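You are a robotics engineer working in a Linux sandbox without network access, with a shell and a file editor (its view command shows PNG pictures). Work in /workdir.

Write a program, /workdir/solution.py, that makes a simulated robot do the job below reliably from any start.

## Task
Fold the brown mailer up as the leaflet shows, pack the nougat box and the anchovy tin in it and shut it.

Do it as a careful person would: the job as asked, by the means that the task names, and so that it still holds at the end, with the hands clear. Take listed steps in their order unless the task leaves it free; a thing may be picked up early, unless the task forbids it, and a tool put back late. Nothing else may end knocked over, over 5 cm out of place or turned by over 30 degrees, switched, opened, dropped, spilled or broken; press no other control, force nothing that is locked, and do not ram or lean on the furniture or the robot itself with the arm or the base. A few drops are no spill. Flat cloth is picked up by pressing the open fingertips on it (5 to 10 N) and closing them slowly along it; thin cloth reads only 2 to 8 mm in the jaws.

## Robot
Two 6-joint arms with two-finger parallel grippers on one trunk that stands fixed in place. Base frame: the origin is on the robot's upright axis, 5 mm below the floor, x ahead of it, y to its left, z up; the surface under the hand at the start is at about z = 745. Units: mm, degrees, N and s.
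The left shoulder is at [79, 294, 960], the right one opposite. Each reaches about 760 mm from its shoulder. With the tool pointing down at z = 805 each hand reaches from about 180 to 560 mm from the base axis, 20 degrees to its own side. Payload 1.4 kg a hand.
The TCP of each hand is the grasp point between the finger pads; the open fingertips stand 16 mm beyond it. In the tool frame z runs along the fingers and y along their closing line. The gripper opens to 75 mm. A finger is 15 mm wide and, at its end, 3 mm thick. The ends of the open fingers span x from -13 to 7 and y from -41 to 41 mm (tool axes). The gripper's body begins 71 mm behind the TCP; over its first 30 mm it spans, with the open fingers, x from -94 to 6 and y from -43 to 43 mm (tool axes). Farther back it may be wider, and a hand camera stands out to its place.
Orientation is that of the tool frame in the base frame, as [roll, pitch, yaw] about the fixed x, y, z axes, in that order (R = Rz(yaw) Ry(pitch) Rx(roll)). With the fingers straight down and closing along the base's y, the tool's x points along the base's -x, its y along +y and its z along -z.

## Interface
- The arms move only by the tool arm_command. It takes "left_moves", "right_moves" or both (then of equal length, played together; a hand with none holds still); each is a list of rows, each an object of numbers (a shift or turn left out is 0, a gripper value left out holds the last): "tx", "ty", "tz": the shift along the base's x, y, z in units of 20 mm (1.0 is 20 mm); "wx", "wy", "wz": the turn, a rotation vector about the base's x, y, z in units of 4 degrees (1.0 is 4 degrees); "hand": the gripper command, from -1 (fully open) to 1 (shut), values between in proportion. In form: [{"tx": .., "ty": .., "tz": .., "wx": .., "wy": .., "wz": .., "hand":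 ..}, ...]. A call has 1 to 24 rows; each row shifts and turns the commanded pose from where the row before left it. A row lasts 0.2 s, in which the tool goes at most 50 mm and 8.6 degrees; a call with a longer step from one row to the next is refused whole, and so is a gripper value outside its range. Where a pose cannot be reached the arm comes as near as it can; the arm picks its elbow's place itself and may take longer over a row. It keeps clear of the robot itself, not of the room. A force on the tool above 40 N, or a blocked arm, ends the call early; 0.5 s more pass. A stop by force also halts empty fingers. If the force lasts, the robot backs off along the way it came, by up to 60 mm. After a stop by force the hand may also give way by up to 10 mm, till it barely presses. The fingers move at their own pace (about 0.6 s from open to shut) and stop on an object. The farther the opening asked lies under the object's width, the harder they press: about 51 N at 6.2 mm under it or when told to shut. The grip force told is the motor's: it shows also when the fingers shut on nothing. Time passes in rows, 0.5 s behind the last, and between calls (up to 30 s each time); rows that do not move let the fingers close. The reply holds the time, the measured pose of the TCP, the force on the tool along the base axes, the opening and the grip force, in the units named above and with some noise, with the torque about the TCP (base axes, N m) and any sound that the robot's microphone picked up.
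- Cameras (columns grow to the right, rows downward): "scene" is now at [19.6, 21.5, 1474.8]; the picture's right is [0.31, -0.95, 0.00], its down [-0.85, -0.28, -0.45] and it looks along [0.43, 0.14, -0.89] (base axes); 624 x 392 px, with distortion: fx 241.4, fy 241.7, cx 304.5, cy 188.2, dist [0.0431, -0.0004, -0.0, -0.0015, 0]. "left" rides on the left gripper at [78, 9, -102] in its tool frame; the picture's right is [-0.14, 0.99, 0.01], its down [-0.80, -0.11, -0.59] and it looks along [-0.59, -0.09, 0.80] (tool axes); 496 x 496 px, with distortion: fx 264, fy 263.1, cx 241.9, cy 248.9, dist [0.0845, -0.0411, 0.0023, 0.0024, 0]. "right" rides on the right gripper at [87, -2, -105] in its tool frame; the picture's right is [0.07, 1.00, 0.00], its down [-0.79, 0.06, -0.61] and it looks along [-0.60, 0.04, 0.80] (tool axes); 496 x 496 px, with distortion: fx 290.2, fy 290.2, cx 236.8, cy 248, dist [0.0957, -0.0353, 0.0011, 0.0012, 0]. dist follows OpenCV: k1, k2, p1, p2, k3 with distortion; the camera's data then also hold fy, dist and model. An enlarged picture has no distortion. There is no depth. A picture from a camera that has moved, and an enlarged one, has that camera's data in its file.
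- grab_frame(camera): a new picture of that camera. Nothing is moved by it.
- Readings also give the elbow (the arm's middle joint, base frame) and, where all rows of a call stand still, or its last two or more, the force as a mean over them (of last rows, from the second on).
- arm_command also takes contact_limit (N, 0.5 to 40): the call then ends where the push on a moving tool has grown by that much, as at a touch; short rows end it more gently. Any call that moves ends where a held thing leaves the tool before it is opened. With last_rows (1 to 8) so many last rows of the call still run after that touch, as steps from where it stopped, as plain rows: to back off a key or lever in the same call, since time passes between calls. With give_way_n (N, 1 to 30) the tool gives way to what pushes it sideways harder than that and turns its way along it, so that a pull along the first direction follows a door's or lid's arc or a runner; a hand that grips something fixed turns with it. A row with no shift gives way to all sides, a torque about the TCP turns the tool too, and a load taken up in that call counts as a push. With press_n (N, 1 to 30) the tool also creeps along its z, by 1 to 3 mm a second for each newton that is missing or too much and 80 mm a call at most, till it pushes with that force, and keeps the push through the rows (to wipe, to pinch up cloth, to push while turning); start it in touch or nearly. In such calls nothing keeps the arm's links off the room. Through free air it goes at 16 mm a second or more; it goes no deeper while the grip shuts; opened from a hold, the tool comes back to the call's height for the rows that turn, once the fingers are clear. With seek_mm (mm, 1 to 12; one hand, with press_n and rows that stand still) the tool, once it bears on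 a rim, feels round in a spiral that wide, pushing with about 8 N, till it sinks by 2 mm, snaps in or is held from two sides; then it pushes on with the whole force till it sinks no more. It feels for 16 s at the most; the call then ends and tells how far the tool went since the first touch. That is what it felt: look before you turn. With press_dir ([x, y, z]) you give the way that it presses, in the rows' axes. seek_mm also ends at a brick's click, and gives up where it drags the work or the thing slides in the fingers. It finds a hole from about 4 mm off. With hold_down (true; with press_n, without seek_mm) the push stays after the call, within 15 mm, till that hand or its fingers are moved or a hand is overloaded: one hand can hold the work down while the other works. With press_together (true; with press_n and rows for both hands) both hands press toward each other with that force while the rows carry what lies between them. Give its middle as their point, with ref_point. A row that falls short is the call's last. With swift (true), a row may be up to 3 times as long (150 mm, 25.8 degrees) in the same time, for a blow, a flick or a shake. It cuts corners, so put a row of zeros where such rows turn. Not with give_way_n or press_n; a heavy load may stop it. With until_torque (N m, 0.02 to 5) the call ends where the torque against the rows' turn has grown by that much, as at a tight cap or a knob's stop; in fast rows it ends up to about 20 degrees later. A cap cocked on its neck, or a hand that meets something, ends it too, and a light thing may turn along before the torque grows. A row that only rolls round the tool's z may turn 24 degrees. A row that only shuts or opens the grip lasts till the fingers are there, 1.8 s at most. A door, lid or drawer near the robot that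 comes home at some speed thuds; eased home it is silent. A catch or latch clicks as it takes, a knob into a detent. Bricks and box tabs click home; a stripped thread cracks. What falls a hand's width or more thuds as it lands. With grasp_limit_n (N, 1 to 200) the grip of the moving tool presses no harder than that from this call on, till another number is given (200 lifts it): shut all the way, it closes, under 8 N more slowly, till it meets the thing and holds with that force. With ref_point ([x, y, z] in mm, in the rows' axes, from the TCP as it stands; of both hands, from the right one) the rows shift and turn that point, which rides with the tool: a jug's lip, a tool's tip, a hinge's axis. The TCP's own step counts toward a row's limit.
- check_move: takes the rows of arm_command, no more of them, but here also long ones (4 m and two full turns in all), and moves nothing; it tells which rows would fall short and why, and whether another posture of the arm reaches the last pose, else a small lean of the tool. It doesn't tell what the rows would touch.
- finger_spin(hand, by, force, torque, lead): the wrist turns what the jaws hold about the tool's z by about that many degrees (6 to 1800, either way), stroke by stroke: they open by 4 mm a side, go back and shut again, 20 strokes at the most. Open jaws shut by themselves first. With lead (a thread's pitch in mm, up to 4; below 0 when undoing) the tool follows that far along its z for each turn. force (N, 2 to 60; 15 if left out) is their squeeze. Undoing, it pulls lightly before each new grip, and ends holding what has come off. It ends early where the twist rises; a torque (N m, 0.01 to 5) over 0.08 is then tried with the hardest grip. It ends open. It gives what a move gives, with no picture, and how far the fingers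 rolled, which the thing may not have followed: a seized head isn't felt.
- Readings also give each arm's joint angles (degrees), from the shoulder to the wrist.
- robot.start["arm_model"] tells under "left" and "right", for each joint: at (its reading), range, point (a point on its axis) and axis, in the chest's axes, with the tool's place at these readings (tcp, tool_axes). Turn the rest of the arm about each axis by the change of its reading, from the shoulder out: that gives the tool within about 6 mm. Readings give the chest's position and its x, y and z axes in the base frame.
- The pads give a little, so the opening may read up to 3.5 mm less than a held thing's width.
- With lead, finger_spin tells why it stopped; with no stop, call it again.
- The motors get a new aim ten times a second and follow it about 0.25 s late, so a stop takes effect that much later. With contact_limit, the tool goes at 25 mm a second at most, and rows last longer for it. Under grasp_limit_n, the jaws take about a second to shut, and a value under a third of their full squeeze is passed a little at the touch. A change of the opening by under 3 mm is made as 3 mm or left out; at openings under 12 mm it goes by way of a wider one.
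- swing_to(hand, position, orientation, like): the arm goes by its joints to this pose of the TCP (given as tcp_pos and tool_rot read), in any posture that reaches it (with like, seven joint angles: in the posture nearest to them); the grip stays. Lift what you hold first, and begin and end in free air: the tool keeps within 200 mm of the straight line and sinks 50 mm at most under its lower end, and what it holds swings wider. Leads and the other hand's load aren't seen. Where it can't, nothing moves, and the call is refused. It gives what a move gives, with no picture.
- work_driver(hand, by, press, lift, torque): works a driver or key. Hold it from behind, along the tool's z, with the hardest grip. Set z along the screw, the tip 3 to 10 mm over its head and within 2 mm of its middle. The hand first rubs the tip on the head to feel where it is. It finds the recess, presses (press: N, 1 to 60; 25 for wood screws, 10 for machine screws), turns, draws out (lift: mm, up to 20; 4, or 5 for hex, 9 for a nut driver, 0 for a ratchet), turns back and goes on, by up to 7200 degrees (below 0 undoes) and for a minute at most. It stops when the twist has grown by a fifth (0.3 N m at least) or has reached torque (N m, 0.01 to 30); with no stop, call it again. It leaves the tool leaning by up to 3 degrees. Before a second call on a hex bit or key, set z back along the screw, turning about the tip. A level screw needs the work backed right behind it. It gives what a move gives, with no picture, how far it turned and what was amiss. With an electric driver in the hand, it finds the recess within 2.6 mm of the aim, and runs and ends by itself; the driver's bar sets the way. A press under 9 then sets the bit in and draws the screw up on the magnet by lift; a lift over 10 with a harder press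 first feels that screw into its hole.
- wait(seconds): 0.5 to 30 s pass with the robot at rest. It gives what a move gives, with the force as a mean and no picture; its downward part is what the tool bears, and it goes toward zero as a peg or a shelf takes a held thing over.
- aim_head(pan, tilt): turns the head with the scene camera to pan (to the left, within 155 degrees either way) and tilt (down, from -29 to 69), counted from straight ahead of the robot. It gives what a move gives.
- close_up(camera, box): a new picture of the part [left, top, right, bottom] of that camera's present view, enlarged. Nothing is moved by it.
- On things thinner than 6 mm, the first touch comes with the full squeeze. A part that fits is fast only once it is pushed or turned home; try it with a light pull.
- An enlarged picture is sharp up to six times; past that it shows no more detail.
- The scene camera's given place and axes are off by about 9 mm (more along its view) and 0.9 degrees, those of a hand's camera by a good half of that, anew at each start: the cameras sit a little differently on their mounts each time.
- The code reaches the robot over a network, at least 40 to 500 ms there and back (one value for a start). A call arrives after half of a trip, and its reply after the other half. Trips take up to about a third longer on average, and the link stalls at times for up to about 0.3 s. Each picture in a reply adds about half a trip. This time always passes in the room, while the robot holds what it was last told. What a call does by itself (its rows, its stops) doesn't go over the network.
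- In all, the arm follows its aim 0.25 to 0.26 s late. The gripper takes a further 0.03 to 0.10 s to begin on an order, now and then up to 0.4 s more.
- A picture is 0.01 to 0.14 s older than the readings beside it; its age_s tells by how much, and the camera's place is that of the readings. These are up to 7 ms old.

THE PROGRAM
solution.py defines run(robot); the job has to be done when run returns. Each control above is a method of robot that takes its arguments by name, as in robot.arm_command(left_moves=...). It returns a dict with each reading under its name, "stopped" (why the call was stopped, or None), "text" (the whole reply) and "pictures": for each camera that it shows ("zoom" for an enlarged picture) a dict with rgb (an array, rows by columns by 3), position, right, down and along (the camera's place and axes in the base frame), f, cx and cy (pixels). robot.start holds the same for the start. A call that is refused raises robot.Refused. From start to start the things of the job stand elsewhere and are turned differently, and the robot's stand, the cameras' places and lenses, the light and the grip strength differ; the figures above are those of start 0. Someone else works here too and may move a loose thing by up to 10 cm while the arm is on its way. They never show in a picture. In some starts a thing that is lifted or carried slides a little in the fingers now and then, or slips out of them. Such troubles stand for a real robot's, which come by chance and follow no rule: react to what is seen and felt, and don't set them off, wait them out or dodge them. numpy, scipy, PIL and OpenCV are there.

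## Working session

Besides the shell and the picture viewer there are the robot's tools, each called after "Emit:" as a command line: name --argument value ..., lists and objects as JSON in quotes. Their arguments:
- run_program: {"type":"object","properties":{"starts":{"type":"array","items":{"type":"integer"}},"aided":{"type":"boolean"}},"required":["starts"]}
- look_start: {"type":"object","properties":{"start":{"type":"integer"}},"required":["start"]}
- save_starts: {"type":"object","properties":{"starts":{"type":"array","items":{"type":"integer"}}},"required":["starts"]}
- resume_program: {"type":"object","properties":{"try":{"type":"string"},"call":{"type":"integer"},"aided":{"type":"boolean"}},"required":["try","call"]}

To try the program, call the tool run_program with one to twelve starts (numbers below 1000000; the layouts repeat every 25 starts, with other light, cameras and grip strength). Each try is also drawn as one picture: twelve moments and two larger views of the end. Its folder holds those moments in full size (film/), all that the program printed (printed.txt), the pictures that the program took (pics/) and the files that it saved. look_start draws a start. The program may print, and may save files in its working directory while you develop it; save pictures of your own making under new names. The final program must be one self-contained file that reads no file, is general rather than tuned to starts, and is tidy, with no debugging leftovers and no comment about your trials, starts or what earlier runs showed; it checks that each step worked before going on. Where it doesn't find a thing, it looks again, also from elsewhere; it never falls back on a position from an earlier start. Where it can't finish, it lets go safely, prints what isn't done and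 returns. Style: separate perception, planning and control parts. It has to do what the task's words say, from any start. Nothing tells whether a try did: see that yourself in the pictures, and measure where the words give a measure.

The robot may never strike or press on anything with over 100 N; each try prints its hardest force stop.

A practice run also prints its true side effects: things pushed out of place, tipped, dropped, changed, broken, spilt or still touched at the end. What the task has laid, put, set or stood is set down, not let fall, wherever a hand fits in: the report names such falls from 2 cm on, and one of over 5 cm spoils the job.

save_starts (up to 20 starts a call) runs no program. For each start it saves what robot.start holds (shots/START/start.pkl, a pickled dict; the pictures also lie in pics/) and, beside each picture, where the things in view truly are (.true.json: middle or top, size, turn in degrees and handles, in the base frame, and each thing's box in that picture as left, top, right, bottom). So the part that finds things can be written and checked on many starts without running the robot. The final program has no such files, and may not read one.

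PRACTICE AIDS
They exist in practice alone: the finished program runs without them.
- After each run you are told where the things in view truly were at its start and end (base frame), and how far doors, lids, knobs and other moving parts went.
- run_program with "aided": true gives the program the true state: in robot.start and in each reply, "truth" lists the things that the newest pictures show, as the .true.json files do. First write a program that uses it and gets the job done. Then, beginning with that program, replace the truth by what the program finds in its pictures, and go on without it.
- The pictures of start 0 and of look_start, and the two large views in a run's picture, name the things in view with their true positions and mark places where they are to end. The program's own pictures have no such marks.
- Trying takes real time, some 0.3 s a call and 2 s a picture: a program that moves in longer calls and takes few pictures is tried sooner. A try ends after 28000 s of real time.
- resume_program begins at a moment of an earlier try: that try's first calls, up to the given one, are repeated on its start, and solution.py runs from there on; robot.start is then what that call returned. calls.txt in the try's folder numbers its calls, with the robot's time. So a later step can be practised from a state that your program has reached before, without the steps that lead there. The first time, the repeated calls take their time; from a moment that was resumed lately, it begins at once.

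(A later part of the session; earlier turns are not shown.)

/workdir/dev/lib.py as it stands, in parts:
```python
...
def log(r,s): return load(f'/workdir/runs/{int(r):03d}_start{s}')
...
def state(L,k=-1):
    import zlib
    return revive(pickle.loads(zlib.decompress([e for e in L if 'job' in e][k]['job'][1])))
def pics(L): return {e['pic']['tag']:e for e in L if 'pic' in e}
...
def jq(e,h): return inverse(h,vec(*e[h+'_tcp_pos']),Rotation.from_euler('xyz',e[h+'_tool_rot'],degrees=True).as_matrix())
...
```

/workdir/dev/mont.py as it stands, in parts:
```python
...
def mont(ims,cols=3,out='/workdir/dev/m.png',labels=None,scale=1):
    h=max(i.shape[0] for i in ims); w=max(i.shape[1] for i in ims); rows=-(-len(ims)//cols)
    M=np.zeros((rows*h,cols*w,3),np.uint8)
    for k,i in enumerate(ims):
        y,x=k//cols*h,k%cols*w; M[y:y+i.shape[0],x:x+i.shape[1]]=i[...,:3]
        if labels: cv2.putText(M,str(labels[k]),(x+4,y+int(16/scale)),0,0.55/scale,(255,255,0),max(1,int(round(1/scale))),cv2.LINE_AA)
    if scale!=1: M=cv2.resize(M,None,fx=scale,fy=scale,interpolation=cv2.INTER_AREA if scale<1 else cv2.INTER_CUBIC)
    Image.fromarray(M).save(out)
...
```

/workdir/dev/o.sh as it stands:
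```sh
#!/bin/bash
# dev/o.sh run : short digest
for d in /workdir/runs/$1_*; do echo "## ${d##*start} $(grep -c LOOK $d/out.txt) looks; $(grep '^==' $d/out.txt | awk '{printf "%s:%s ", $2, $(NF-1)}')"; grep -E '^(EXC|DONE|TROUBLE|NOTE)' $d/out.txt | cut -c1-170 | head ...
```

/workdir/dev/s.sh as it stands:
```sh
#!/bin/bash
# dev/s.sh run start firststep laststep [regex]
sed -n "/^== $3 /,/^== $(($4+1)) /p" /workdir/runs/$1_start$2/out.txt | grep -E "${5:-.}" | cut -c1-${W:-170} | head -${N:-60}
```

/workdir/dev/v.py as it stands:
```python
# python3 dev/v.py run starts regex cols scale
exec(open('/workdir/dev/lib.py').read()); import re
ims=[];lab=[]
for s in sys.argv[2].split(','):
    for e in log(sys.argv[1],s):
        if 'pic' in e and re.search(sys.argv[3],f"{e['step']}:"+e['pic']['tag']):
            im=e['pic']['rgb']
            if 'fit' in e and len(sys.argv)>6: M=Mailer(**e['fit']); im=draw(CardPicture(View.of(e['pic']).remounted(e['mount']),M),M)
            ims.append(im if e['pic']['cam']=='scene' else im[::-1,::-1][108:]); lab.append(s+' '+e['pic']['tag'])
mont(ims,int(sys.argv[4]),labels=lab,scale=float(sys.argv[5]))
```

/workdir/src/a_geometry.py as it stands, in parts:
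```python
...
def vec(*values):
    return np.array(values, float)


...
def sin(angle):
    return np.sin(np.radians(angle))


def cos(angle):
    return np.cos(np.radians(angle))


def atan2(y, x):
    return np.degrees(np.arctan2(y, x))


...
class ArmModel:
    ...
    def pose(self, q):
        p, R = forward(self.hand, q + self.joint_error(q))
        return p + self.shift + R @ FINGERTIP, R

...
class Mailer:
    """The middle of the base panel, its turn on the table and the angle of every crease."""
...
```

Emit:
run_program --starts '[26,29,31,43]' --aided true

```text
start 26: the program ran to its end; ended at 906 s after 578 calls; force stops 0; side effects: none; picture: runs/060_start26/film.png
truly, at the start (base frame, mm): brown mailer middle [480.0, 114.0, 744.0], turned -72.0 degrees; nougat box middle [461.0, 516.0, 751.0], turned -109.0 degrees; brown mailer inside top [484.0, 115.0, 745.0], turned -72.0 degrees; anchovy tin middle [535.0, -206.0, 752.0], turned -36.0 degrees; brown mailer left front ear middle [366.0, 197.0, 744.0], turned to -0.0 degrees (shut 90.0, open 0.0); brown mailer left inner wall middle [421.0, 296.0, 744.0], turned to 0.0 degrees (shut 90.0, open 0.0); brown mailer left wall top middle [432.0, 264.0, 744.0], turned to 0.0 degrees (shut 90.0, open 0.0); brown mailer left outer wall middle [442.0, 232.0, 744.0], turned to -0.0 degrees (shut 90.0, open 0.0); brown mailer front wall middle [400.0, 88.0, 744.0], turned to 0.0 degrees (shut 90.0, open 0.0); brown mailer left back ear middle [524.0, 248.0, 744.0], turned to 0.0 degrees (shut 90.0, open 0.0); brown mailer back wall middle [560.0, 140.0, 744.0], turned to -0.0 degrees (shut 90.0, open 0.0); brown mailer right front ear middle [435.0, -20.0, 744.0],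 turned to -0.0 degrees (shut 90.0, open 0.0); brown mailer left lid wing middle [608.0, 265.0, 744.0], turned to 0.0 degrees (shut 90.0, open 0.0); brown mailer right outer wall middle [518.0, -4.0, 744.0], turned to -0.0 degrees (shut 90.0, open 0.0); brown mailer lid middle [639.0, 165.0, 744.0], turned to -0.0 degrees (shut 90.0, open 0.0); brown mailer right back ear middle [594.0, 31.0, 744.0], turned to -0.0 degrees (shut 90.0, open 0.0)
truly, at the end (base frame, mm): brown mailer middle [419.0, 36.0, 744.0], turned -92.0 degrees; brown mailer inside top [423.0, 36.0, 745.0], turned -92.0 degrees; anchovy tin middle [581.0, -303.0, 752.0], turned -29.0 degrees; brown mailer right inner wall middle [416.0, -74.0, 817.0], turned to 72.1 degrees (shut 90.0, open 0.0); brown mailer right wall top middle [415.0, -96.0, 795.0], turned to 17.4 degrees (shut 90.0, open 0.0); brown mailer right front ear middle [386.0, -54.0, 772.0], turned to 87.8 degrees (shut 90.0, open 0.0); brown mailer right outer wall middle [415.0, -76.0, 768.0], turned to 52.2 degrees (shut 90.0, open 0.0); brown mailer left inner wall middle [425.0, 227.0, 745.0], turned to -0.0 degrees (shut 90.0, open 0.0); brown mailer left wall top middle [424.0, 194.0, 744.0], turned to -0.0 degrees (shut 90.0, open 0.0); brown mailer right back ear middle [457.0, -57.0, 779.0], turned to 87.1 degrees (shut 90.0, open 0.0); brown mailer left front ear middle [392.0, 128.0, 772.0], turned to 85.6 degrees (shut 90.0, open 0.0); brown mailer right lid wing middle [529.0, -72.0, 836.0], turned to 0.0 degrees (shut 90.0, open 0.0); brown mailer left outer wall middle [423.0, 160.0, 744.0], turned to 0.5 degrees (shut 90.0, open 0.0); brown mailer left back ear middle [463.0, 128.0, 779.0], turned to 81.9 degrees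 (shut 90.0, open 0.0); brown mailer front wall middle [365.0, 37.0, 774.0], turned to 90.8 degrees (shut 90.0, open 0.0); brown mailer left lid wing middle [535.0, 137.0, 836.0], turned to 0.0 degrees (shut 90.0, open 0.0)
truly, parts that move: brown mailer left front ear turns from 90 (shut) to 0 (open) degrees: -0 at the start, -76.7 to 147.2 on the way, 85.6 at the end; brown mailer left inner wall turns from 90 (shut) to 0 (open) degrees: 0 at the start, 0 to 0 on the way, -0 at the end; brown mailer left wall top turns from 90 (shut) to 0 (open) degrees: 0 at the start, 0 to 0 on the way, -0 at the end; brown mailer left outer wall turns from 90 (shut) to 0 (open) degrees: -0 at the start, -0.1 to 3 on the way, 0.5 at the end; brown mailer front wall turns from 90 (shut) to 0 (open) degrees: 0 at the start, 0 to 160.6 on the way, 90.8 at the end; brown mailer left back ear turns from 90 (shut) to 0 (open) degrees: 0 at the start, -27.9 to 140.9 on the way, 81.9 at the end; brown mailer back wall turns from 90 (shut) to 0 (open) degrees: -0 at the start, -0 to 147 on the way, 71.7 at the end; brown mailer right front ear turns from 90 (shut) to 0 (open) degrees: -0 at the start, -76.7 to 151.7 on the way, 87.8 at the end

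start 29: the program ran to its end; ended at 918 s after 599 calls; force stops 0; side effects: parcel right side is still touched; parcel right inner is still touched; picture: runs/060_start29/film.png
truly, at the start (base frame, mm): brown mailer middle [405.0, 170.0, 734.0], turned -174.0 degrees; nougat box middle [393.0, 462.0, 741.0], turned 31.0 degrees; brown mailer inside top [406.0, 166.0, 736.0], turned -174.0 degrees; anchovy tin middle [382.0, -194.0, 743.0], turned 121.0 degrees; brown mailer right lid wing middle [320.0, -8.0, 734.0], turned to 0.0 degrees (shut 90.0, open 0.0); brown mailer right back ear middle [301.0, 76.0, 734.0], turned to 0.0 degrees (shut 90.0, open 0.0); brown mailer right front ear middle [284.0, 241.0, 734.0], turned to -0.0 degrees (shut 90.0, open 0.0); brown mailer right wall top middle [249.0, 154.0, 734.0], turned to -0.0 degrees (shut 90.0, open 0.0); brown mailer right outer wall middle [282.0, 157.0, 734.0], turned to -0.0 degrees (shut 90.0, open 0.0); brown mailer right inner wall middle [215.0, 150.0, 734.0], turned to -0.0 degrees (shut 90.0, open 0.0); brown mailer lid middle [423.0, 4.0, 734.0], turned to -0.0 degrees (shut 90.0, open 0.0); brown mailer back wall middle [415.0, 86.0, 734.0], turned to -0.0 degrees (shut 90.0, open 0.0); brown mailer front wall middle [396.0, 254.0, 734.0], turned to 0.0 degrees (shut 90.0, open 0.0); brown mailer tuck flap middle [432.0, -75.0, 734.0], turned to -0.0 degrees (shut 90.0, open 0.0); brown mailer left lid wing middle [527.0, 15.0, 734.0], turned to 0.0 degrees (shut 90.0, open 0.0); brown mailer left front ear middle [510.0, 265.0, 734.0], turned to -0.0 degrees (shut 90.0, open 0.0)
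truly, at the end (base frame, mm): brown mailer middle [277.0, -169.0, 914.0], turned -88.0 degrees; nougat box middle [393.0, 543.0, 741.0], turned 31.0 degrees; brown mailer inside top [282.0, -169.0, 914.0], turned -88.0 degrees; anchovy tin middle [386.0, -411.0, 743.0], turned 120.0 degrees; brown mailer right outer wall middle [292.0, -250.0, 969.0], turned to 89.5 degrees (shut 90.0, open 0.0); brown mailer right inner wall middle [295.0, -229.0, 972.0], turned to 112.4 degrees (shut 90.0, open 0.0); brown mailer right front ear middle [264.0, -245.0, 977.0], turned to 89.5 degrees (shut 90.0, open 0.0); brown mailer right wall top middle [305.0, -239.0, 997.0], turned to 37.9 degrees (shut 90.0, open 0.0); brown mailer right back ear middle [332.0, -249.0, 956.0], turned to 89.2 degrees (shut 90.0, open 0.0); brown mailer front wall middle [240.0, -156.0, 961.0], turned to 91.0 degrees (shut 90.0, open 0.0); brown mailer back wall middle [348.0, -167.0, 915.0], turned to 69.8 degrees (shut 90.0, open 0.0); brown mailer right lid wing middle [424.0, -256.0, 974.0], turned to 0.0 degrees (shut 90.0, open 0.0); brown mailer lid middle [421.0, -156.0, 943.0], turned to -38.2 degrees (shut 90.0, open 0.0); brown mailer left front ear middle [258.0, -70.0, 924.0], turned to 83.2 degrees (shut 90.0, open 0.0); brown mailer left back ear middle [327.0, -72.0, 901.0], turned to 75.9 degrees (shut 90.0, open 0.0); brown mailer left outer wall middle [274.0, -51.0, 878.0], turned to 0.4 degrees (shut 90.0, open 0.0)
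truly, parts that move: brown mailer right lid wing turns from 90 (shut) to 0 (open) degrees: 0 at the start, 0 to 0 on the way, 0 at the end; brown mailer right back ear turns from 90 (shut) to 0 (open) degrees: 0 at the start, -68.9 to 142.4 on the way, 89.2 at the end; brown mailer right front ear turns from 90 (shut) to 0 (open) degrees: -0 at the start, -75.6 to 146.6 on the way, 89.5 at the end; brown mailer right wall top turns from 90 (shut) to 0 (open) degrees: -0 at the start, -0 to 67.6 on the way, 37.9 at the end; brown mailer right outer wall turns from 90 (shut) to 0 (open) degrees: -0 at the start, -0 to 91 on the way, 89.5 at the end; brown mailer right inner wall turns from 90 (shut) to 0 (open) degrees: -0 at the start, -0 to 115.2 on the way, 112.4 at the end; brown mailer lid turns from 90 (shut) to 0 (open) degrees: -0 at the start, -71.7 to 6.9 on the way, -38.2 at the end; brown mailer back wall turns from 90 (shut) to 0 (open) degrees: -0 at the start, -0 to 158.3 on the way, 69.8 at the end

start 31: the program ran to its end; ended at 1266 s after 693 calls; force stops 0; side effects: none; picture: runs/060_start31/film.png
truly, at the start (base frame, mm): brown mailer middle [292.0, 138.0, 743.0], turned -70.0 degrees; nougat box middle [241.0, 533.0, 750.0], turned -19.0 degrees; brown mailer inside top [295.0, 139.0, 744.0], turned -70.0 degrees; anchovy tin middle [387.0, -98.0, 750.0], turned 12.0 degrees; brown mailer right front ear middle [251.0, 3.0, 743.0], turned to -0.0 degrees (shut 90.0, open 0.0); brown mailer right outer wall middle [333.0, 21.0, 743.0], turned to -0.0 degrees (shut 90.0, open 0.0); brown mailer right wall top middle [344.0, -11.0, 743.0], turned to 0.0 degrees (shut 90.0, open 0.0); brown mailer right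 inner wall middle [356.0, -42.0, 743.0], turned to 0.0 degrees (shut 90.0, open 0.0); brown mailer front wall middle [212.0, 109.0, 743.0], turned to 0.0 degrees (shut 90.0, open 0.0); brown mailer right back ear middle [408.0, 58.0, 743.0], turned to -0.0 degrees (shut 90.0, open 0.0); brown mailer left inner wall middle [228.0, 318.0, 743.0], turned to 0.0 degrees (shut 90.0, open 0.0); brown mailer left wall top middle [239.0, 286.0, 743.0], turned to 0.0 degrees (shut 90.0, open 0.0); brown mailer left back ear middle [332.0, 273.0, 743.0], turned to 0.0 degrees (shut 90.0, open 0.0); brown mailer back wall middle [371.0, 166.0, 743.0], turned to -0.0 degrees (shut 90.0, open 0.0); brown mailer left outer wall middle [250.0, 254.0, 743.0], turned to -0.0 degrees (shut 90.0, open 0.0); brown mailer left lid wing middle [415.0, 292.0, 743.0], turned to 0.0 degrees (shut 90.0, open 0.0)
truly, at the end (base frame, mm): brown mailer middle [400.0, 34.0, 743.0], turned -94.0 degrees; nougat box middle [236.0, 603.0, 750.0], turned 0.0 degrees; brown mailer inside top [404.0, 33.0, 744.0], turned -94.0 degrees; anchovy tin middle [505.0, -318.0, 750.0], turned -90.0 degrees; brown mailer right wall top middle [390.0, -97.0, 794.0], turned to 36.4 degrees (shut 90.0, open 0.0); brown mailer right inner wall middle [392.0, -69.0, 807.0], turned to 73.9 degrees (shut 90.0, open 0.0); brown mailer right outer wall middle [391.0, -78.0, 767.0], turned to 51.8 degrees (shut 90.0, open 0.0); brown mailer left inner wall middle [414.0, 224.0, 744.0], turned to 0.0 degrees (shut 90.0, open 0.0); brown mailer right front ear middle [364.0, -55.0, 771.0], turned to 87.7 degrees (shut 90.0, open 0.0); brown mailer right lid wing middle [492.0, -78.0, 842.0], turned to 0.0 degrees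 (shut 90.0, open 0.0); brown mailer left wall top middle [411.0, 191.0, 744.0], turned to 0.4 degrees (shut 90.0, open 0.0); brown mailer right back ear middle [429.0, -61.0, 775.0], turned to 84.1 degrees (shut 90.0, open 0.0); brown mailer left front ear middle [377.0, 126.0, 771.0], turned to 87.5 degrees (shut 90.0, open 0.0); brown mailer left outer wall middle [409.0, 157.0, 743.0], turned to 0.8 degrees (shut 90.0, open 0.0); brown mailer left lid wing middle [507.0, 130.0, 842.0], turned to 0.1 degrees (shut 90.0, open 0.0); brown mailer left back ear middle [442.0, 122.0, 775.0], turned to 85.6 degrees (shut 90.0, open 0.0)
truly, parts that move: brown mailer right front ear turns from 90 (shut) to 0 (open) degrees: -0 at the start, -73.7 to 147.7 on the way, 87.7 at the end; brown mailer right outer wall turns from 90 (shut) to 0 (open) degrees: -0 at the start, -0 to 90.6 on the way, 51.8 at the end; brown mailer right wall top turns from 90 (shut) to 0 (open) degrees: 0 at the start, 0 to 68.6 on the way, 36.4 at the end; brown mailer right inner wall turns from 90 (shut) to 0 (open) degrees: 0 at the start, -0.1 to 123.9 on the way, 73.9 at the end; brown mailer front wall turns from 90 (shut) to 0 (open) degrees: 0 at the start, 0 to 159.6 on the way, 91.5 at the end; brown mailer right back ear turns from 90 (shut) to 0 (open) degrees: -0 at the start, -27.9 to 142.9 on the way, 84.1 at the end; brown mailer left inner wall turns from 90 (shut) to 0 (open) degrees: 0 at the start, 0 to 0 on the way, 0 at the end; brown mailer left wall top turns from 90 (shut) to 0 (open) degrees: 0 at the start, 0 to 0.4 on the way, 0.4 at the end

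start 43: the program ran to its end; ended at 1212 s after 636 calls; force stops 0; side effects: none; picture: runs/060_start43/film.png
truly, at the start (base frame, mm): brown mailer middle [464.0, 137.0, 747.0], turned -78.0 degrees; nougat box middle [536.0, 508.0, 754.0], turned 24.0 degrees; brown mailer inside top [468.0, 138.0, 749.0], turned -78.0 degrees; anchovy tin middle [457.0, -228.0, 756.0], turned -164.0 degrees; brown mailer right front ear middle [406.0, 8.0, 747.0], turned to -0.0 degrees (shut 90.0, open 0.0); brown mailer front wall middle [382.0, 120.0, 747.0], turned to 0.0 degrees (shut 90.0, open 0.0); brown mailer right wall top middle [496.0, -18.0, 747.0], turned to -0.0 degrees (shut 90.0, open 0.0); brown mailer right outer wall middle [489.0, 15.0, 747.0], turned to -0.0 degrees (shut 90.0, open 0.0); brown mailer right inner wall middle [503.0, -50.0, 747.0], turned to 0.0 degrees (shut 90.0, open 0.0); steel barrel middle [365.0, 768.0, 795.0], turned -85.0 degrees; brown mailer left inner wall middle [425.0, 324.0, 747.0], turned to 0.0 degrees (shut 90.0, open 0.0); brown mailer left front ear middle [359.0, 231.0, 747.0], turned to -0.0 degrees (shut 90.0, open 0.0); piston middle [286.0, 803.0, 772.0], turned -51.0 degrees; brown mailer left wall top middle [432.0, 291.0, 747.0], turned to 0.0 degrees (shut 90.0, open 0.0); brown mailer right back ear middle [569.0, 43.0, 747.0], turned to -0.0 degrees (shut 90.0, open 0.0); brown mailer left outer wall middle [439.0, 258.0, 747.0], turned to -0.0 degrees (shut 90.0, open 0.0)
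truly, at the end (base frame, mm): brown mailer middle [453.0, 47.0, 747.0], turned -94.0 degrees; brown mailer inside top [457.0, 46.0, 749.0], turned -94.0 degrees; anchovy tin middle [478.0, -399.0, 756.0], turned -180.0 degrees; brown mailer right wall top middle [443.0, -85.0, 799.0], turned to 17.7 degrees (shut 90.0, open 0.0); brown mailer right inner wall middle [445.0, -62.0, 820.0], turned to 72.4 degrees (shut 90.0, open 0.0); brown mailer right front ear middle [416.0, -42.0, 777.0], turned to 86.1 degrees (shut 90.0, open 0.0); brown mailer left inner wall middle [468.0, 237.0, 748.0], turned to -0.0 degrees (shut 90.0, open 0.0); brown mailer right outer wall middle [445.0, -65.0, 772.0], turned to 52.2 degrees (shut 90.0, open 0.0); brown mailer left front ear middle [429.0, 140.0, 777.0], turned to 86.5 degrees (shut 90.0, open 0.0); brown mailer left wall top middle [465.0, 204.0, 748.0], turned to 0.0 degrees (shut 90.0, open 0.0); brown mailer left outer wall middle [463.0, 170.0, 748.0], turned to 0.6 degrees (shut 90.0, open 0.0); brown mailer right back ear middle [490.0, -48.0, 783.0], turned to 86.9 degrees (shut 90.0, open 0.0); brown mailer right lid wing middle [566.0, -67.0, 834.0], turned to 0.0 degrees (shut 90.0, open 0.0); brown mailer left back ear middle [504.0, 137.0, 783.0], turned to 79.9 degrees (shut 90.0, open 0.0); brown mailer front wall middle [399.0, 51.0, 778.0], turned to 89.0 degrees (shut 90.0, open 0.0); brown mailer left lid wing middle [581.0, 142.0, 834.0], turned to 0.1 degrees (shut 90.0, open 0.0)
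truly, parts that move: brown mailer right front ear turns from 90 (shut) to 0 (open) degrees: -0 at the start, -72.3 to 145.1 on the way, 86.1 at the end; brown mailer front wall turns from 90 (shut) to 0 (open) degrees: 0 at the start, 0 to 159.2 on the way, 89 at the end; brown mailer right wall top turns from 90 (shut) to 0 (open) degrees: -0 at the start, -3.9 to 70.2 on the way, 17.7 at the end; brown mailer right outer wall turns from 90 (shut) to 0 (open) degrees: -0 at the start, -0 to 91.3 on the way, 52.2 at the end; brown mailer right inner wall turns from 90 (shut) to 0 (open) degrees: 0 at the start, 0 to 122.5 on the way, 72.4 at the end; brown mailer left inner wall turns from 90 (shut) to 0 (open) degrees: 0 at the start, 0 to 0 on the way, -0 at the end; brown mailer left front ear turns from 90 (shut) to 0 (open) degrees: -0 at the start, -72.3 to 149.6 on the way, 86.5 at the end; brown mailer left wall top turns from 90 (shut) to 0 (open) degrees: 0 at the start, 0 to 0 on the way, 0 at the end
```

```bash
cd /workdir && dev/o.sh 060 4; for s in 26 29 31 43; do echo "## $s"; dev/s.sh 060 $s 4 4 'pushed|LOOK|lifted' | tail -6; N=8 dev/s.sh 060 $s 6 6 '^\.|LOOK'; done
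```

```text
## 26 18 looks; 0:t0 1:t117 2:t206 3:t288 4:t396 5:t527 6:t709 
NOTE 324 ['the right forearm leant on something, up to 9 N'] ['push_back_wall', 'push_round']
NOTE 325 ['the right forearm leant on something, up to 10 N'] ['raise_back_wall', 'push_back_wall']
NOTE 326 ['the right forearm leant on something, up to 9 N'] ['raise_back_wall', 'lift_off']
EXC Trouble('it did not take') ['<lambda>:1622', 'roll_in:1868', 'achieve:1648']
## 29 19 looks; 0:t0 1:t120 2:t204 3:t362 4:t470 5:t602 6:t788 
NOTE 384 ['the right forearm leant on something, up to 4 N'] ['raise_back_wall', 'push_back_wall']
EXC Trouble('the mailer cannot be made out') ['<lambda>:1622', 'roll_in:1868', 'achieve:1646', 'look:1664']
## 31 30 looks; 0:t0 1:t130 2:t221 3:t333 4:t493 5:t847 6:t1044 
TROUBLE the jaws missed the tuck
TROUBLE the jaws missed the tuck
TROUBLE the jaws missed the tuck
NOTE 416 ['the right forearm leant on something, up to 4 N'] ['push_back_wall', 'push_round']
## 43 21 looks; 0:t0 1:t147 2:t257 3:t409 4:t589 5:t747 6:t969 
EXC Trouble('it did not take') ['<lambda>:1622', 'roll_in:1868', 'achieve:1648']
## 26
LOOK #285 t449 q0.92 418 72 -3 (+3 -5 -1 -0) t=26(22)
. lifted #296 t484 l e[5 3 2] F[0 0 0] w40.3 | 415 78 -3 bw=44 lfe=-43 rfe=-40 t=-0
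. pushed #323 t512 l e[6 13 2] F[-4 -9 -15] w0.0 | 415 77 -3 bw=147 lbe=-28 l=-57 rbe=-28 t=-2
LOOK #328 t524 q0.93 417 73 -3 (+2 -4 -1 -0) bw=83 l=-31 t=1(-2) lbe=-14 rbe=-13
. clamped #458 t718 l e[-1 0 -1] F[0 0 0] w2.2 | 425 38 -90 lbe=86 rbe=87
. outer #465 t739 r e[-1 1 1] F[0 1 0] w0.0 | 425 49 -89 lbe=94 lfe=93 row=75
. over #478 t751 r e[-2 10 5] F[-2 1 -4] w45.6 | 425 51 -89 lbe=96 lfe=95 rbe=98 rfe=102 riw=64 row=91 rwt=53
. down #484 t756 r e[1 5 5] F[0 -3 -6] w45.9 | 425 51 -89 rbe=89 rfe=89 riw=103 row=89 rwt=41
. shut #489 t761 r e[2 12 6] F[-1 -4 -3] w23.8 | 426 49 -89 riw=117
. squeezed #491 t764 r e[2 10 6] F[-1 -4 -3] w21.0 | 426 49 -89 rwt=44
. free #493 t768 r e[3 -3 0] F[0 0 0] w29.1 | 416 27 -94 tilt2 bw=71 fw=89 lbe=82 lfe=84 low=2 rbe=87 riw=70 row=64 rwt=35
LOOK #496 t775 q0.99 419 23 -95 (+3 -4 -1 -1) fw=89 bw=72 row=52 rwt=43(34) riw=61(69)
## 29
LOOK #344 t524 q0.98 413 87 -2 (+2 -2 -2 -0) t=25
. lifted #355 t558 l e[5 3 1] F[0 0 0] w40.2 | 411 91 -1 bw=44 fw=87 lfe=-42 rfe=-42 t=-0
. pushed #382 t587 l e[6 6 -2] F[-3 -9 -15] w0.0 | 411 91 -1 bw=158 lbe=-69 l=-72 rbe=-69 t=-2
LOOK #387 t599 q0.89 412 89 -2 (+1 -2 -2 -1) fw=86 bw=87 l=-36(-38) t=-2 lbe=-37(-35) rbe=-35
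. clamped #522 t797 l e[-2 -2 0] F[0 0 0] w2.1 | 404 56 -89 bw=66 lbe=88 lfe=88 rbe=83
. outer #529 t818 r e[-4 -1 0] F[0 1 0] w0.0 | 404 68 -88 lbe=95 lfe=94 rfe=88 row=73
. over #542 t832 r e[1 13 4] F[-1 1 -4] w45.6 | 405 70 -87 lbe=96 lfe=96 rbe=97 rfe=90 riw=56 row=90 rwt=58
. down #548 t836 r e[0 4 4] F[0 -2 -5] w45.9 | 405 70 -87 rbe=89 riw=101 row=89 rwt=45
. shut #553 t842 r e[1 12 4] F[0 -4 -2] w24.3 | 406 68 -87 riw=115
. squeezed #555 t845 r e[1 12 4] F[0 -4 -2] w24.0 | 406 68 -87
. free #557 t849 r e[-2 -4 -1] F[0 0 0] w28.8 | 397 46 -92 bw=68 fw=90 lbe=82 lfe=84 rbe=83 rfe=88 riw=69 row=62 rwt=34
LOOK #560 t856 q0.98 398 45 -93 (+1 -2 -2 -1) fw=91 bw=68 lbe=81 row=52 rwt=40(34) riw=59(67)
## 31
LOOK #380 t723 q0.70 414 163 -2 (+4 +8 -9 +1) tilt10 fw=95(85) bw=0(10) t=60(56) lbe=-10(0)
LOOK #381 t723 q0.84 413 163 -3 (+3 +8 -9 +0) tilt10 fw=95(85) bw=0(10) t=60(56) lbe=-12(0)
LOOK #390 t760 q0.83 408 156 -3 (-0 +6 -6 +0) tilt8 fw=91(84) lbe=-13(0)
. lifted #402 t798 l e[2 5 1] F[0 0 0] w40.3 | 406 154 -1 bw=44 fw=84 lfe=-41 rfe=-41 t=6
. pushed #428 t828 l e[2 11 0] F[-3 -9 -15] w0.0 | 406 153 -1 bw=147 lbe=-28 l=-58 rbe=-28 t=-0
LOOK #433 t841 q0.96 401 157 -1 (-5 +4 +1 +0) fw=84 bw=83 l=-32 t=3(0) rfe=-40 rbe=-13
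. clamped #565 t1054 l e[-3 1 1] F[0 0 0] w2.0 | 399 40 -90 rbe=84
. outer #572 t1076 r e[-3 -2 1] F[0 1 0] w0.0 | 400 48 -89 bw=73 fw=92 lbe=79 lfe=90 rfe=89 row=72
. over #585 t1089 r e[0 13 15] F[-1 1 -5] w46.4 | 401 49 -89 rbe=101 riw=24 row=90 rwt=68
. down #591 t1095 r e[-11 -4 -14] F[0 -3 -9] w46.8 | 399 43 -90 lbe=77 lfe=87 rbe=91 riw=104 rwt=43
. shut #597 t1101 r e[3 3 -2] F[2 0 4] w22.8 | 405 37 -88 tilt3 lfe=89 low=3 rbe=90 riw=120 rwt=46
. squeezed #599 t1105 r e[5 -3 0] F[2 0 4] w9.9 | 405 38 -87 tilt4 bw=75 riw=124 rwt=54
. free #601 t1109 r e[-3 -8 -2] F[0 0 0] w29.6 | 387 17 -96 tilt6 lbe=70 lfe=79 low=6 riw=90 row=88 rwt=41
LOOK #606 t1118 q0.97 386 30 -96 (-3 +4 +1 -0) fw=91 bw=76 lfe=84(80) lbe=71 row=52 rwt=46(36) riw=62(73)
## 43
LOOK #342 t650 q0.97 458 94 -2 (+1 +1 +0 +0) t=28(22)
. lifted #354 t690 l e[4 2 0] F[0 0 0] w40.3 | 458 94 -2 bw=44 fw=89 lfe=-41 rfe=-41 t=-1
. pushed #381 t727 l e[7 12 1] F[-3 -9 -15] w0.0 | 458 93 -2 bw=146 lbe=-26 l=-56 rbe=-26 t=-3
LOOK #386 t741 q0.90 458 93 -2 (+0 +0 +0 -0) fw=89 bw=83 l=-33(-31) t=3(-3) lbe=-13 rbe=-11
. clamped #516 t978 l e[1 3 -1] F[0 0 0] w2.2 | 460 43 -91 bw=62 lbe=83 lfe=83 rbe=87
. outer #523 t1002 r e[-2 2 -1] F[0 1 0] w0.0 | 459 55 -91 lbe=94 lfe=94 row=73
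. over #536 t1019 r e[-1 25 7] F[-2 3 -4] w45.4 | 462 60 -88 lbe=98 lfe=96 rbe=100 rfe=97 riw=44 row=91 rwt=61
. down #542 t1026 r e[-1 5 4] F[0 -4 -6] w45.9 | 462 60 -88 rbe=89 rfe=89 riw=105 row=89 rwt=44
. shut #547 t1032 r e[1 15 6] F[0 -4 -2] w22.1 | 463 57 -88 riw=116
. squeezed #549 t1036 r e[1 15 6] F[0 -4 -2] w22.1 | 463 57 -88 bw=64 lbe=100 rwt=46
. free #551 t1040 r e[2 3 1] F[0 0 0] w29.7 | 463 56 -88 fw=89 lfe=98 rbe=83 rfe=86 riw=68 row=52 rwt=35
LOOK #554 t1048 q0.98 462 56 -88 (+0 +0 +0 -0) fw=89 bw=66 row=53 rwt=40(35) riw=62(68)
```

```bash
cd /workdir && for s in 29 43; do echo "## $s"; dev/s.sh 060 $s 5 5 '^\.|LOOK'; done; echo; N=14 dev/s.sh 060 31 3 4 '^\.|LOOK|TROU'; python3 dev/v.py 060 26 '6:4(58|6|7|8|9[0-3])' 4 0.75
```

```text
## 29
LOOK #396 t626 q0.96 403 57 -90 (+2 -2 -2 -1) fw=88 bw=82 lfe=-41(-42)
. pushed #424 t662 l e[-1 1 1] F[-1 1 0] w0.0 | 402 59 -89 bw=80 fw=90 lbe=-35 lfe=145 llw=-2 l=-38 rbe=-35
. pushed #451 t694 l e[0 1 -1] F[1 0 0] w0.0 | 402 59 -89 lbe=148 lfe=85
LOOK #456 t704 q0.96 403 57 -90 (+1 -3 -2 -1) fw=90 bw=79 t=-8 lfe=85 lbe=86
. pushed #485 t743 r e[0 -1 1] F[-1 0 0] w0.0 | 403 59 -89 fw=88 lbe=86 rfe=144
. pushed #513 t775 r e[2 0 -2] F[0 2 -1] w0.0 | 403 59 -89 bw=62 rbe=142 rfe=84
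LOOK #518 t786 q0.98 404 56 -90 (+1 -2 -2 -1) fw=89 bw=66 rfe=84 rbe=82
## 43
LOOK #395 t772 q0.97 459 43 -90 (+1 +0 +0 -0) fw=90 bw=74 t=-2
. pushed #423 t818 l e[-1 1 1] F[-1 -1 0] w0.0 | 458 43 -90 bw=73 lbe=-12 lfe=147 l=-31 rbe=-12
. pushed #448 t856 l e[1 1 -2] F[1 0 0] w0.0 | 459 43 -90 bw=57 lbe=136 lfe=86 rbe=-8
LOOK #453 t868 q0.98 459 43 -90 (+0 +0 +0 -0) fw=88 bw=64 lfe=87 lbe=81
. pushed #482 t915 r e[-1 -1 0] F[-1 0 0] w0.0 | 459 43 -90 bw=62 fw=88 lbe=80 rfe=145
. pushed #507 t953 r e[1 -1 -3] F[1 1 1] w0.0 | 459 43 -90 bw=54 rbe=147 rfe=86
LOOK #512 t966 q0.98 460 43 -90 (+1 -0 +0 -0) rfe=87 rbe=87

. stroke 65.0 9.0 #229 t352 l e[-5 -1 -2] F[0 0 -24] w62.0 | 412 158 -4 fw=18
. stroke 61.2 12.4 #235 t367 l e[-7 -4 -3] F[0 0 -24] w56.9 | 412 158 -4 fw=31
. stroke 58.1 12.8 #241 t382 l e[-8 -3 -4] F[0 0 -24] w55.5 | 412 159 -4 fw=53
LOOK #246 t392 q0.99 408 163 -3 (-4 +4 +1 +1) fw=25(24)
. pushed #268 t427 r e[-3 -17 -13] F[2 14 -2] w0.0 | 415 157 -3 tilt13 bw=13 fw=60 low=2 row=2
LOOK #273 t438 q0.76 411 159 -3 (-4 +2 -9 +0) tilt11 fw=50(33) lfe=9(1) rfe=19
. pushed #299 t479 r e[1 0 1] F[1 4 -11] w0.0 | 415 155 -3 bw=11 fw=160 lfe=-74 low=0 rfe=-74 row=0
LOOK #304 t490 q0.76 411 158 -3 (-4 +2 -10 +0) tilt12 fw=114(95) lfe=-47(-41) rfe=-11
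. stroke 57.8 12.4 #310 t509 l e[-5 3 -2] F[0 0 -24] w57.1 | 415 157 -3 tilt12 fw=95 t=16
. stroke 55.8 11.0 #316 t524 l e[-4 5 -1] F[0 0 -24] w50.2 | 415 156 -3 tilt12 t=26
. stroke 51.0 11.5 #322 t539 l e[-7 7 -2] F[0 0 -24] w50.3 | 416 158 -3 tilt12 t=42
LOOK #327 t548 q0.69 421 165 -3 (+5 +7 -9 +0) tilt11 fw=107(95) bw=0(11) t=7(17) lfe=-42 rfe=-21 rbe=-8(0)
LOOK #328 t548 q0.83 419 166 -3 (+3 +8 -9 +0) tilt11 fw=107(95) bw=0(11) t=1(17) lbe=-9(0) rfe=-20 rbe=-6(0)
. stroke 51.1 10.2 #333 t572 l e[-5 3 -2] F[0 0 -24] w50.7 | 416 160 -3 tilt11 t=33
```

View /workdir/dev/m.png

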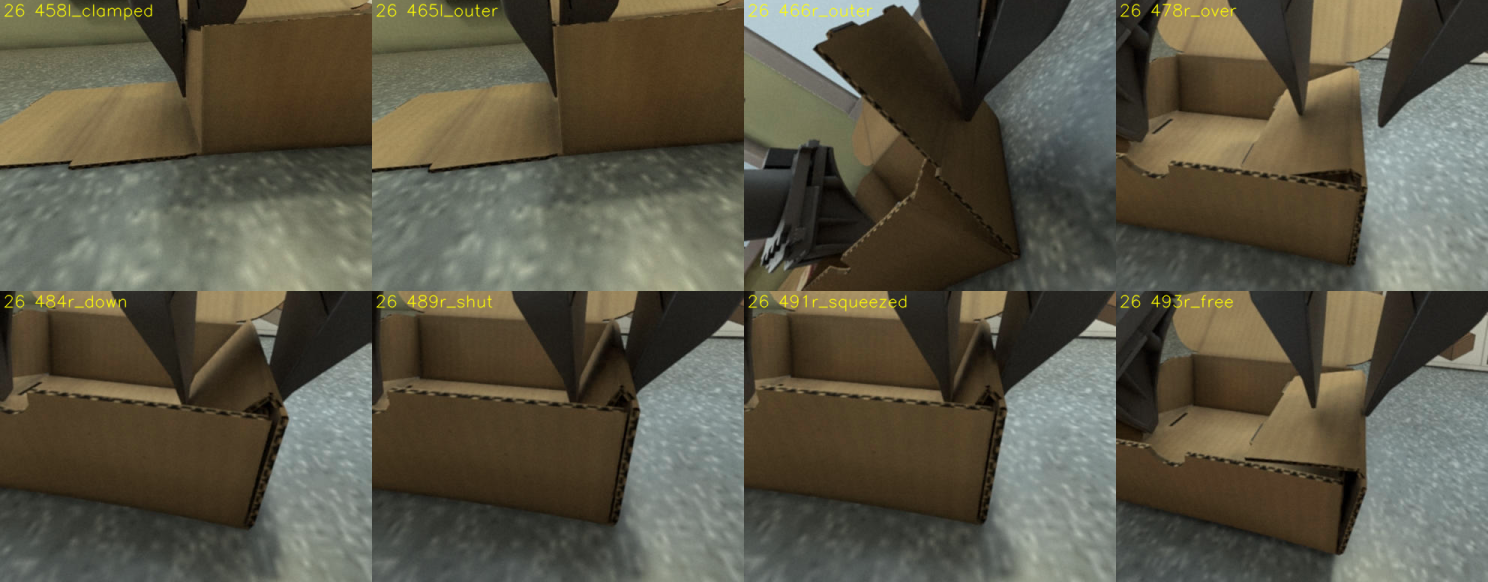

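```bash
cd /workdir && cat > /tmp/a.py <<'E'
exec(open('/workdir/dev/lib.py').read())
def path(L,I,h):
    S=state(L); m=S[h]['model']
    for i in I:
        e=L[i-1]; M=Mailer(**[x for x in L[:i] if 'fit' in x][-1]['fit'])
        if h+'_tcp_pos' in e: print(i,((m.pose(jq(e,h))[0]-M.centre)@M.axes).round(),(vec(*e[h+'_ft_force'])@M.axes).round(),end=' | ')
    print()
L=log(60,31); path(L,range(247,268),'right'); path(L,(248,250,267),'left')
L2=log(60,26); i=[k for k,e in enumerate(L2) if e['step']==3 and 'fit' in e][0]; path(L2,range(i+3,i+14),'right')
L3=log(60,29); path(L3,range(486,513),'right')
P=pics(L); P3=pics(L3); P2=pics(L2)
g=lambda P,k:[e['pic']['rgb'] for t,e in P.items() if t.startswith(k)][0][::-1,::-1]
mont([g(P,'268'),g(P3,'513'),g(P2,'323'),g(P3,'382')],4,scale=.8)
E
python3 /tmp/a.py; sed -n '2,8p' /tmp/a.py | head -6 >> dev/lib.py
```

```text
247 [ -95. -411.  210.] [3. 1. 2.] | 248 [ -36. -139.   19.] [-1. -1.  2.] | 249 [ -26. -105.   12.] [ 2.  1. -3.] | 250 [ -31. -100.   19.] [ 2.  0. -4.] | 251 [-32. -96.  24.] [-1. -3. -3.] | 252 [-32. -89.  32.] [-0. -4. -4.] | 253 [-33. -84.  35.] [-1. -5. -4.] | 254 [-33. -76.  39.] [ 0. -6. -5.] | 255 [-32. -69.  39.] [-0. -8. -3.] | 256 [-32. -64.  38.] [ -1. -10.  -4.] | 257 [-31. -60.  38.] [ -2. -13.  -2.] | 258 [-31. -56.  38.] [ -3. -18.   1.] | 259 [-32. -55.  37.] [ -4. -20.   2.] | 260 [-32. -54.  35.] [ -4. -21.   3.] | 261 [-32. -53.  33.] [ -4. -22.   3.] | 262 [-32. -53.  32.] [ -5. -21.   2.] | 263 [-32. -53.  32.] [ -3. -20.   3.] | 264 [-32. -53.  32.] [ -3. -21.   3.] | 265 [-32. -53.  32.] [ -3. -20.   2.] | 266 [-32. -53.  32.] [ -2. -17.   1.] | 267 [-32. -53.  32.] [ -2. -17.   0.] | 
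248 [-39.  42.  -3.] [-1.  2. 26.] | 250 [-39.  42.  -3.] [-0.  2. 26.] | 267 [-40.  43.  -3.] [-1.  4. 28.] | 
232 [-102. -323.  212.] [3. 2. 2.] | 233 [ -30. -133.   18.] [-1. -2.  3.] | 234 [ -27. -102.   11.] [ 1.  0. -4.] | 235 [-28. -98.  20.] [ 3.  0. -5.] | 236 [-29. -95.  25.] [ 1. -1. -6.] | 237 [-29. -90.  32.] [-0. -3. -4.] | 238 [-29. -84.  37.] [-0. -7. -3.] | 239 [-29. -70.  46.] [-1. -6. -4.] | 240 [-30. -59.  49.] [-2. -4. -3.] | 241 [-30. -46.  51.] [-0. -4. -4.] | 242 [-31. -40.  48.] [-3. -5.  0.] | 
486 [103. -24.   5.] [-1.  3. -3.] | 487 [134. -20.  75.] [-0.  1. -2.] | 488 [118. 105.   4.] [ 3.  6. -2.] | 489 [119. 101.   6.] [1. 6. 0.] | 490 [125.  88.   3.] [5. 5. 2.] | 491 [129.  77.   0.] [ 3.  5. -0.] | 492 [130.  72.   0.] [ 2.  7. -2.] | 493 [129.  59.   1.] [-0.  5. -2.] | 494 [128.  54.   4.] [ 0.  2. -2.] | 495 [125.  48.   5.] [ 2.  1. -4.] | 496 [121.  43.   7.] [ 2. -0. -3.] | 497 [116.  38.   9.] [ 2. -2. -0.] | 498 [112.  36.  12.] [ 3. -3.  2.] | 499 [105.  27.  12.] [ 2. -2.  1.] | 500 [100.  22.  11.] [ 3. -4.  2.] | 501 [93. 23. 11.] [ 2. -4.  2.] | 502 [84. 13.  8.] [-0.  4. -2.] | 503 [79. 20.  9.] [-1.  3. -3.] | 504 [74. 27. 10.] [-1.  3. -3.] | 505 [69. 32.  9.] [-0.  3. -2.] | 506 [66. 35.  8.] [ 1. -2. -2.] | 507 [65. 36.  8.] [ 2. -2. -3.] | 508 [64. 36.  9.] [ 2. -1. -3.] | 509 [64. 35.  9.] [ 1.  1. -4.] | 510 [63. 35.  9.] [ 2. -1. -2.] | 511 [62. 34.  9.] [ 1. -0. -2.] | 512 [62. 34.  9.] [ 0.  1. -4.] | 
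```

View /workdir/dev/m.png

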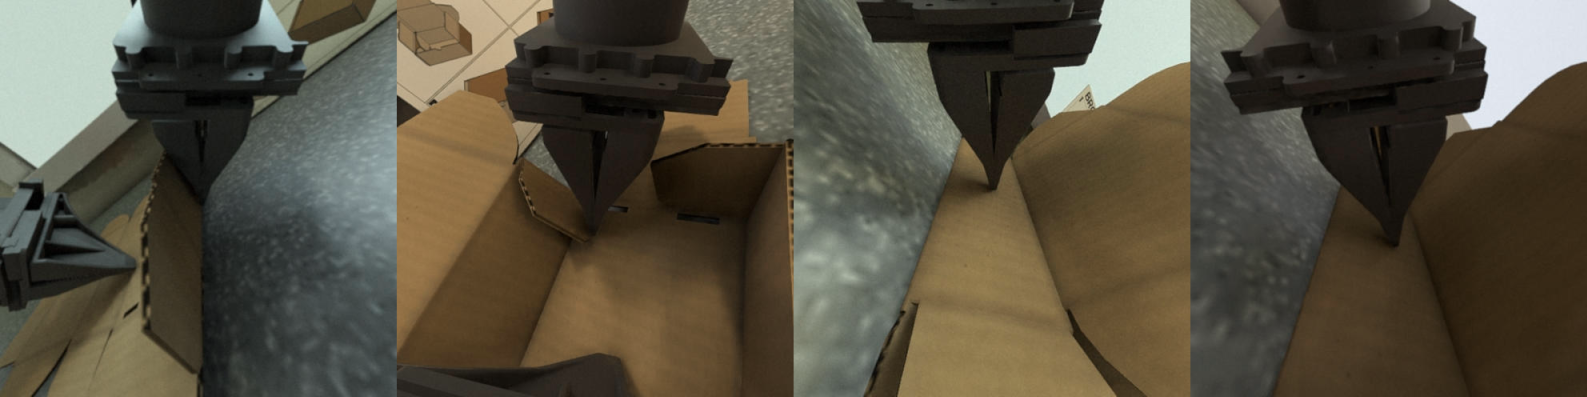

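```bash
cd /workdir && cat > /tmp/a.py <<'E'
exec(open('/workdir/dev/lib.py').read())
for s,a,b in((26,298,323),(29,357,382)):
    L=log(60,s); m=state(L)['left']['model']; M=Mailer(**[x for x in L[:a] if 'fit' in x][-1]['fit']); o=''
    for i in range(a,b):
        e=L[i-1]
        if 'left_tcp_pos' in e:
            p=(m.pose(jq(e,'left'))[0]-M.centre)@M.axes-(0,54,0); F=vec(*e['left_ft_force'])@M.axes; an=atan2(p[2],p[1]); o+=f" {an:.0f}:r{np.hypot(*p[1:]):.0f},{-F@vec(0,-sin(an),cos(an)):.0f}/{-F@vec(0,cos(an),sin(an)):.0f}"
    print(o); path(L,(a,b-1),'right')
E
python3 /tmp/a.py; grep -n "roll" dev/exp/*.py | head -0; ls dev/exp | tr '\n' ' '; grep -l "squeezed" runs/0[2-5]*/out.txt runs/0[2-5]*/printed.txt 2>/dev/null | tr '\n' ' '
```

```text
 27:r74,3/-0 31:r60,1/-2 40:r46,3/1 52:r47,3/1 59:r46,5/0 74:r46,5/0 84:r45,5/2 98:r44,5/-2 101:r39,9/-2 107:r38,12/-2 114:r39,16/-1 121:r39,17/2 132:r39,18/4 138:r38,24/3 142:r38,27/5 144:r38,28/4 145:r38,29/5 146:r38,29/5 146:r38,28/6 146:r38,28/5 146:r38,27/5 146:r38,28/4 146:r38,28/5 146:r38,28/5 146:r38,27/5
298 [-30. -14.  -5.] [ 0.  1. 24.] | 322 [-30. -15.  -5.] [-0. -1. 26.] | 
 32:r58,-2/-2 42:r46,3/1 53:r47,4/1 59:r45,5/2 72:r45,5/2 86:r45,5/3 99:r47,6/-3 104:r41,9/-2 111:r41,13/-1 120:r42,12/-0 133:r42,15/3 139:r42,22/3 143:r42,24/4 144:r42,25/4 146:r42,26/5 146:r42,25/5 147:r41,27/4 148:r41,26/6 149:r41,26/6 149:r41,25/6 150:r42,25/6 152:r42,24/6 155:r42,22/6 157:r42,20/7 157:r42,21/5
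357 [-33. -15.  -7.] [-0. -1. 25.] | 381 [-33. -15.  -7.] [-1. -2. 27.] | 
e1.py e10.py e11.py e12.py e2.py e3.py e4.py e5.py e6.py e7.py e8.py e9.py f1.py f2.py f3.py f4.py f5.py f6.py f7.py f8.py f9.py g1.py h1.py h2.py h3.py h4.py h5.py h6.py s1.py runs/039_start16/out.txt runs/040_start16/out.txt runs/041_start16/out.txt runs/043_start16/out.txt runs/045_start16/out.txt runs/048_start16/out.txt runs/049_start16/out.txt runs/059_start29/out.txt runs/059_start30/out.txt 
```

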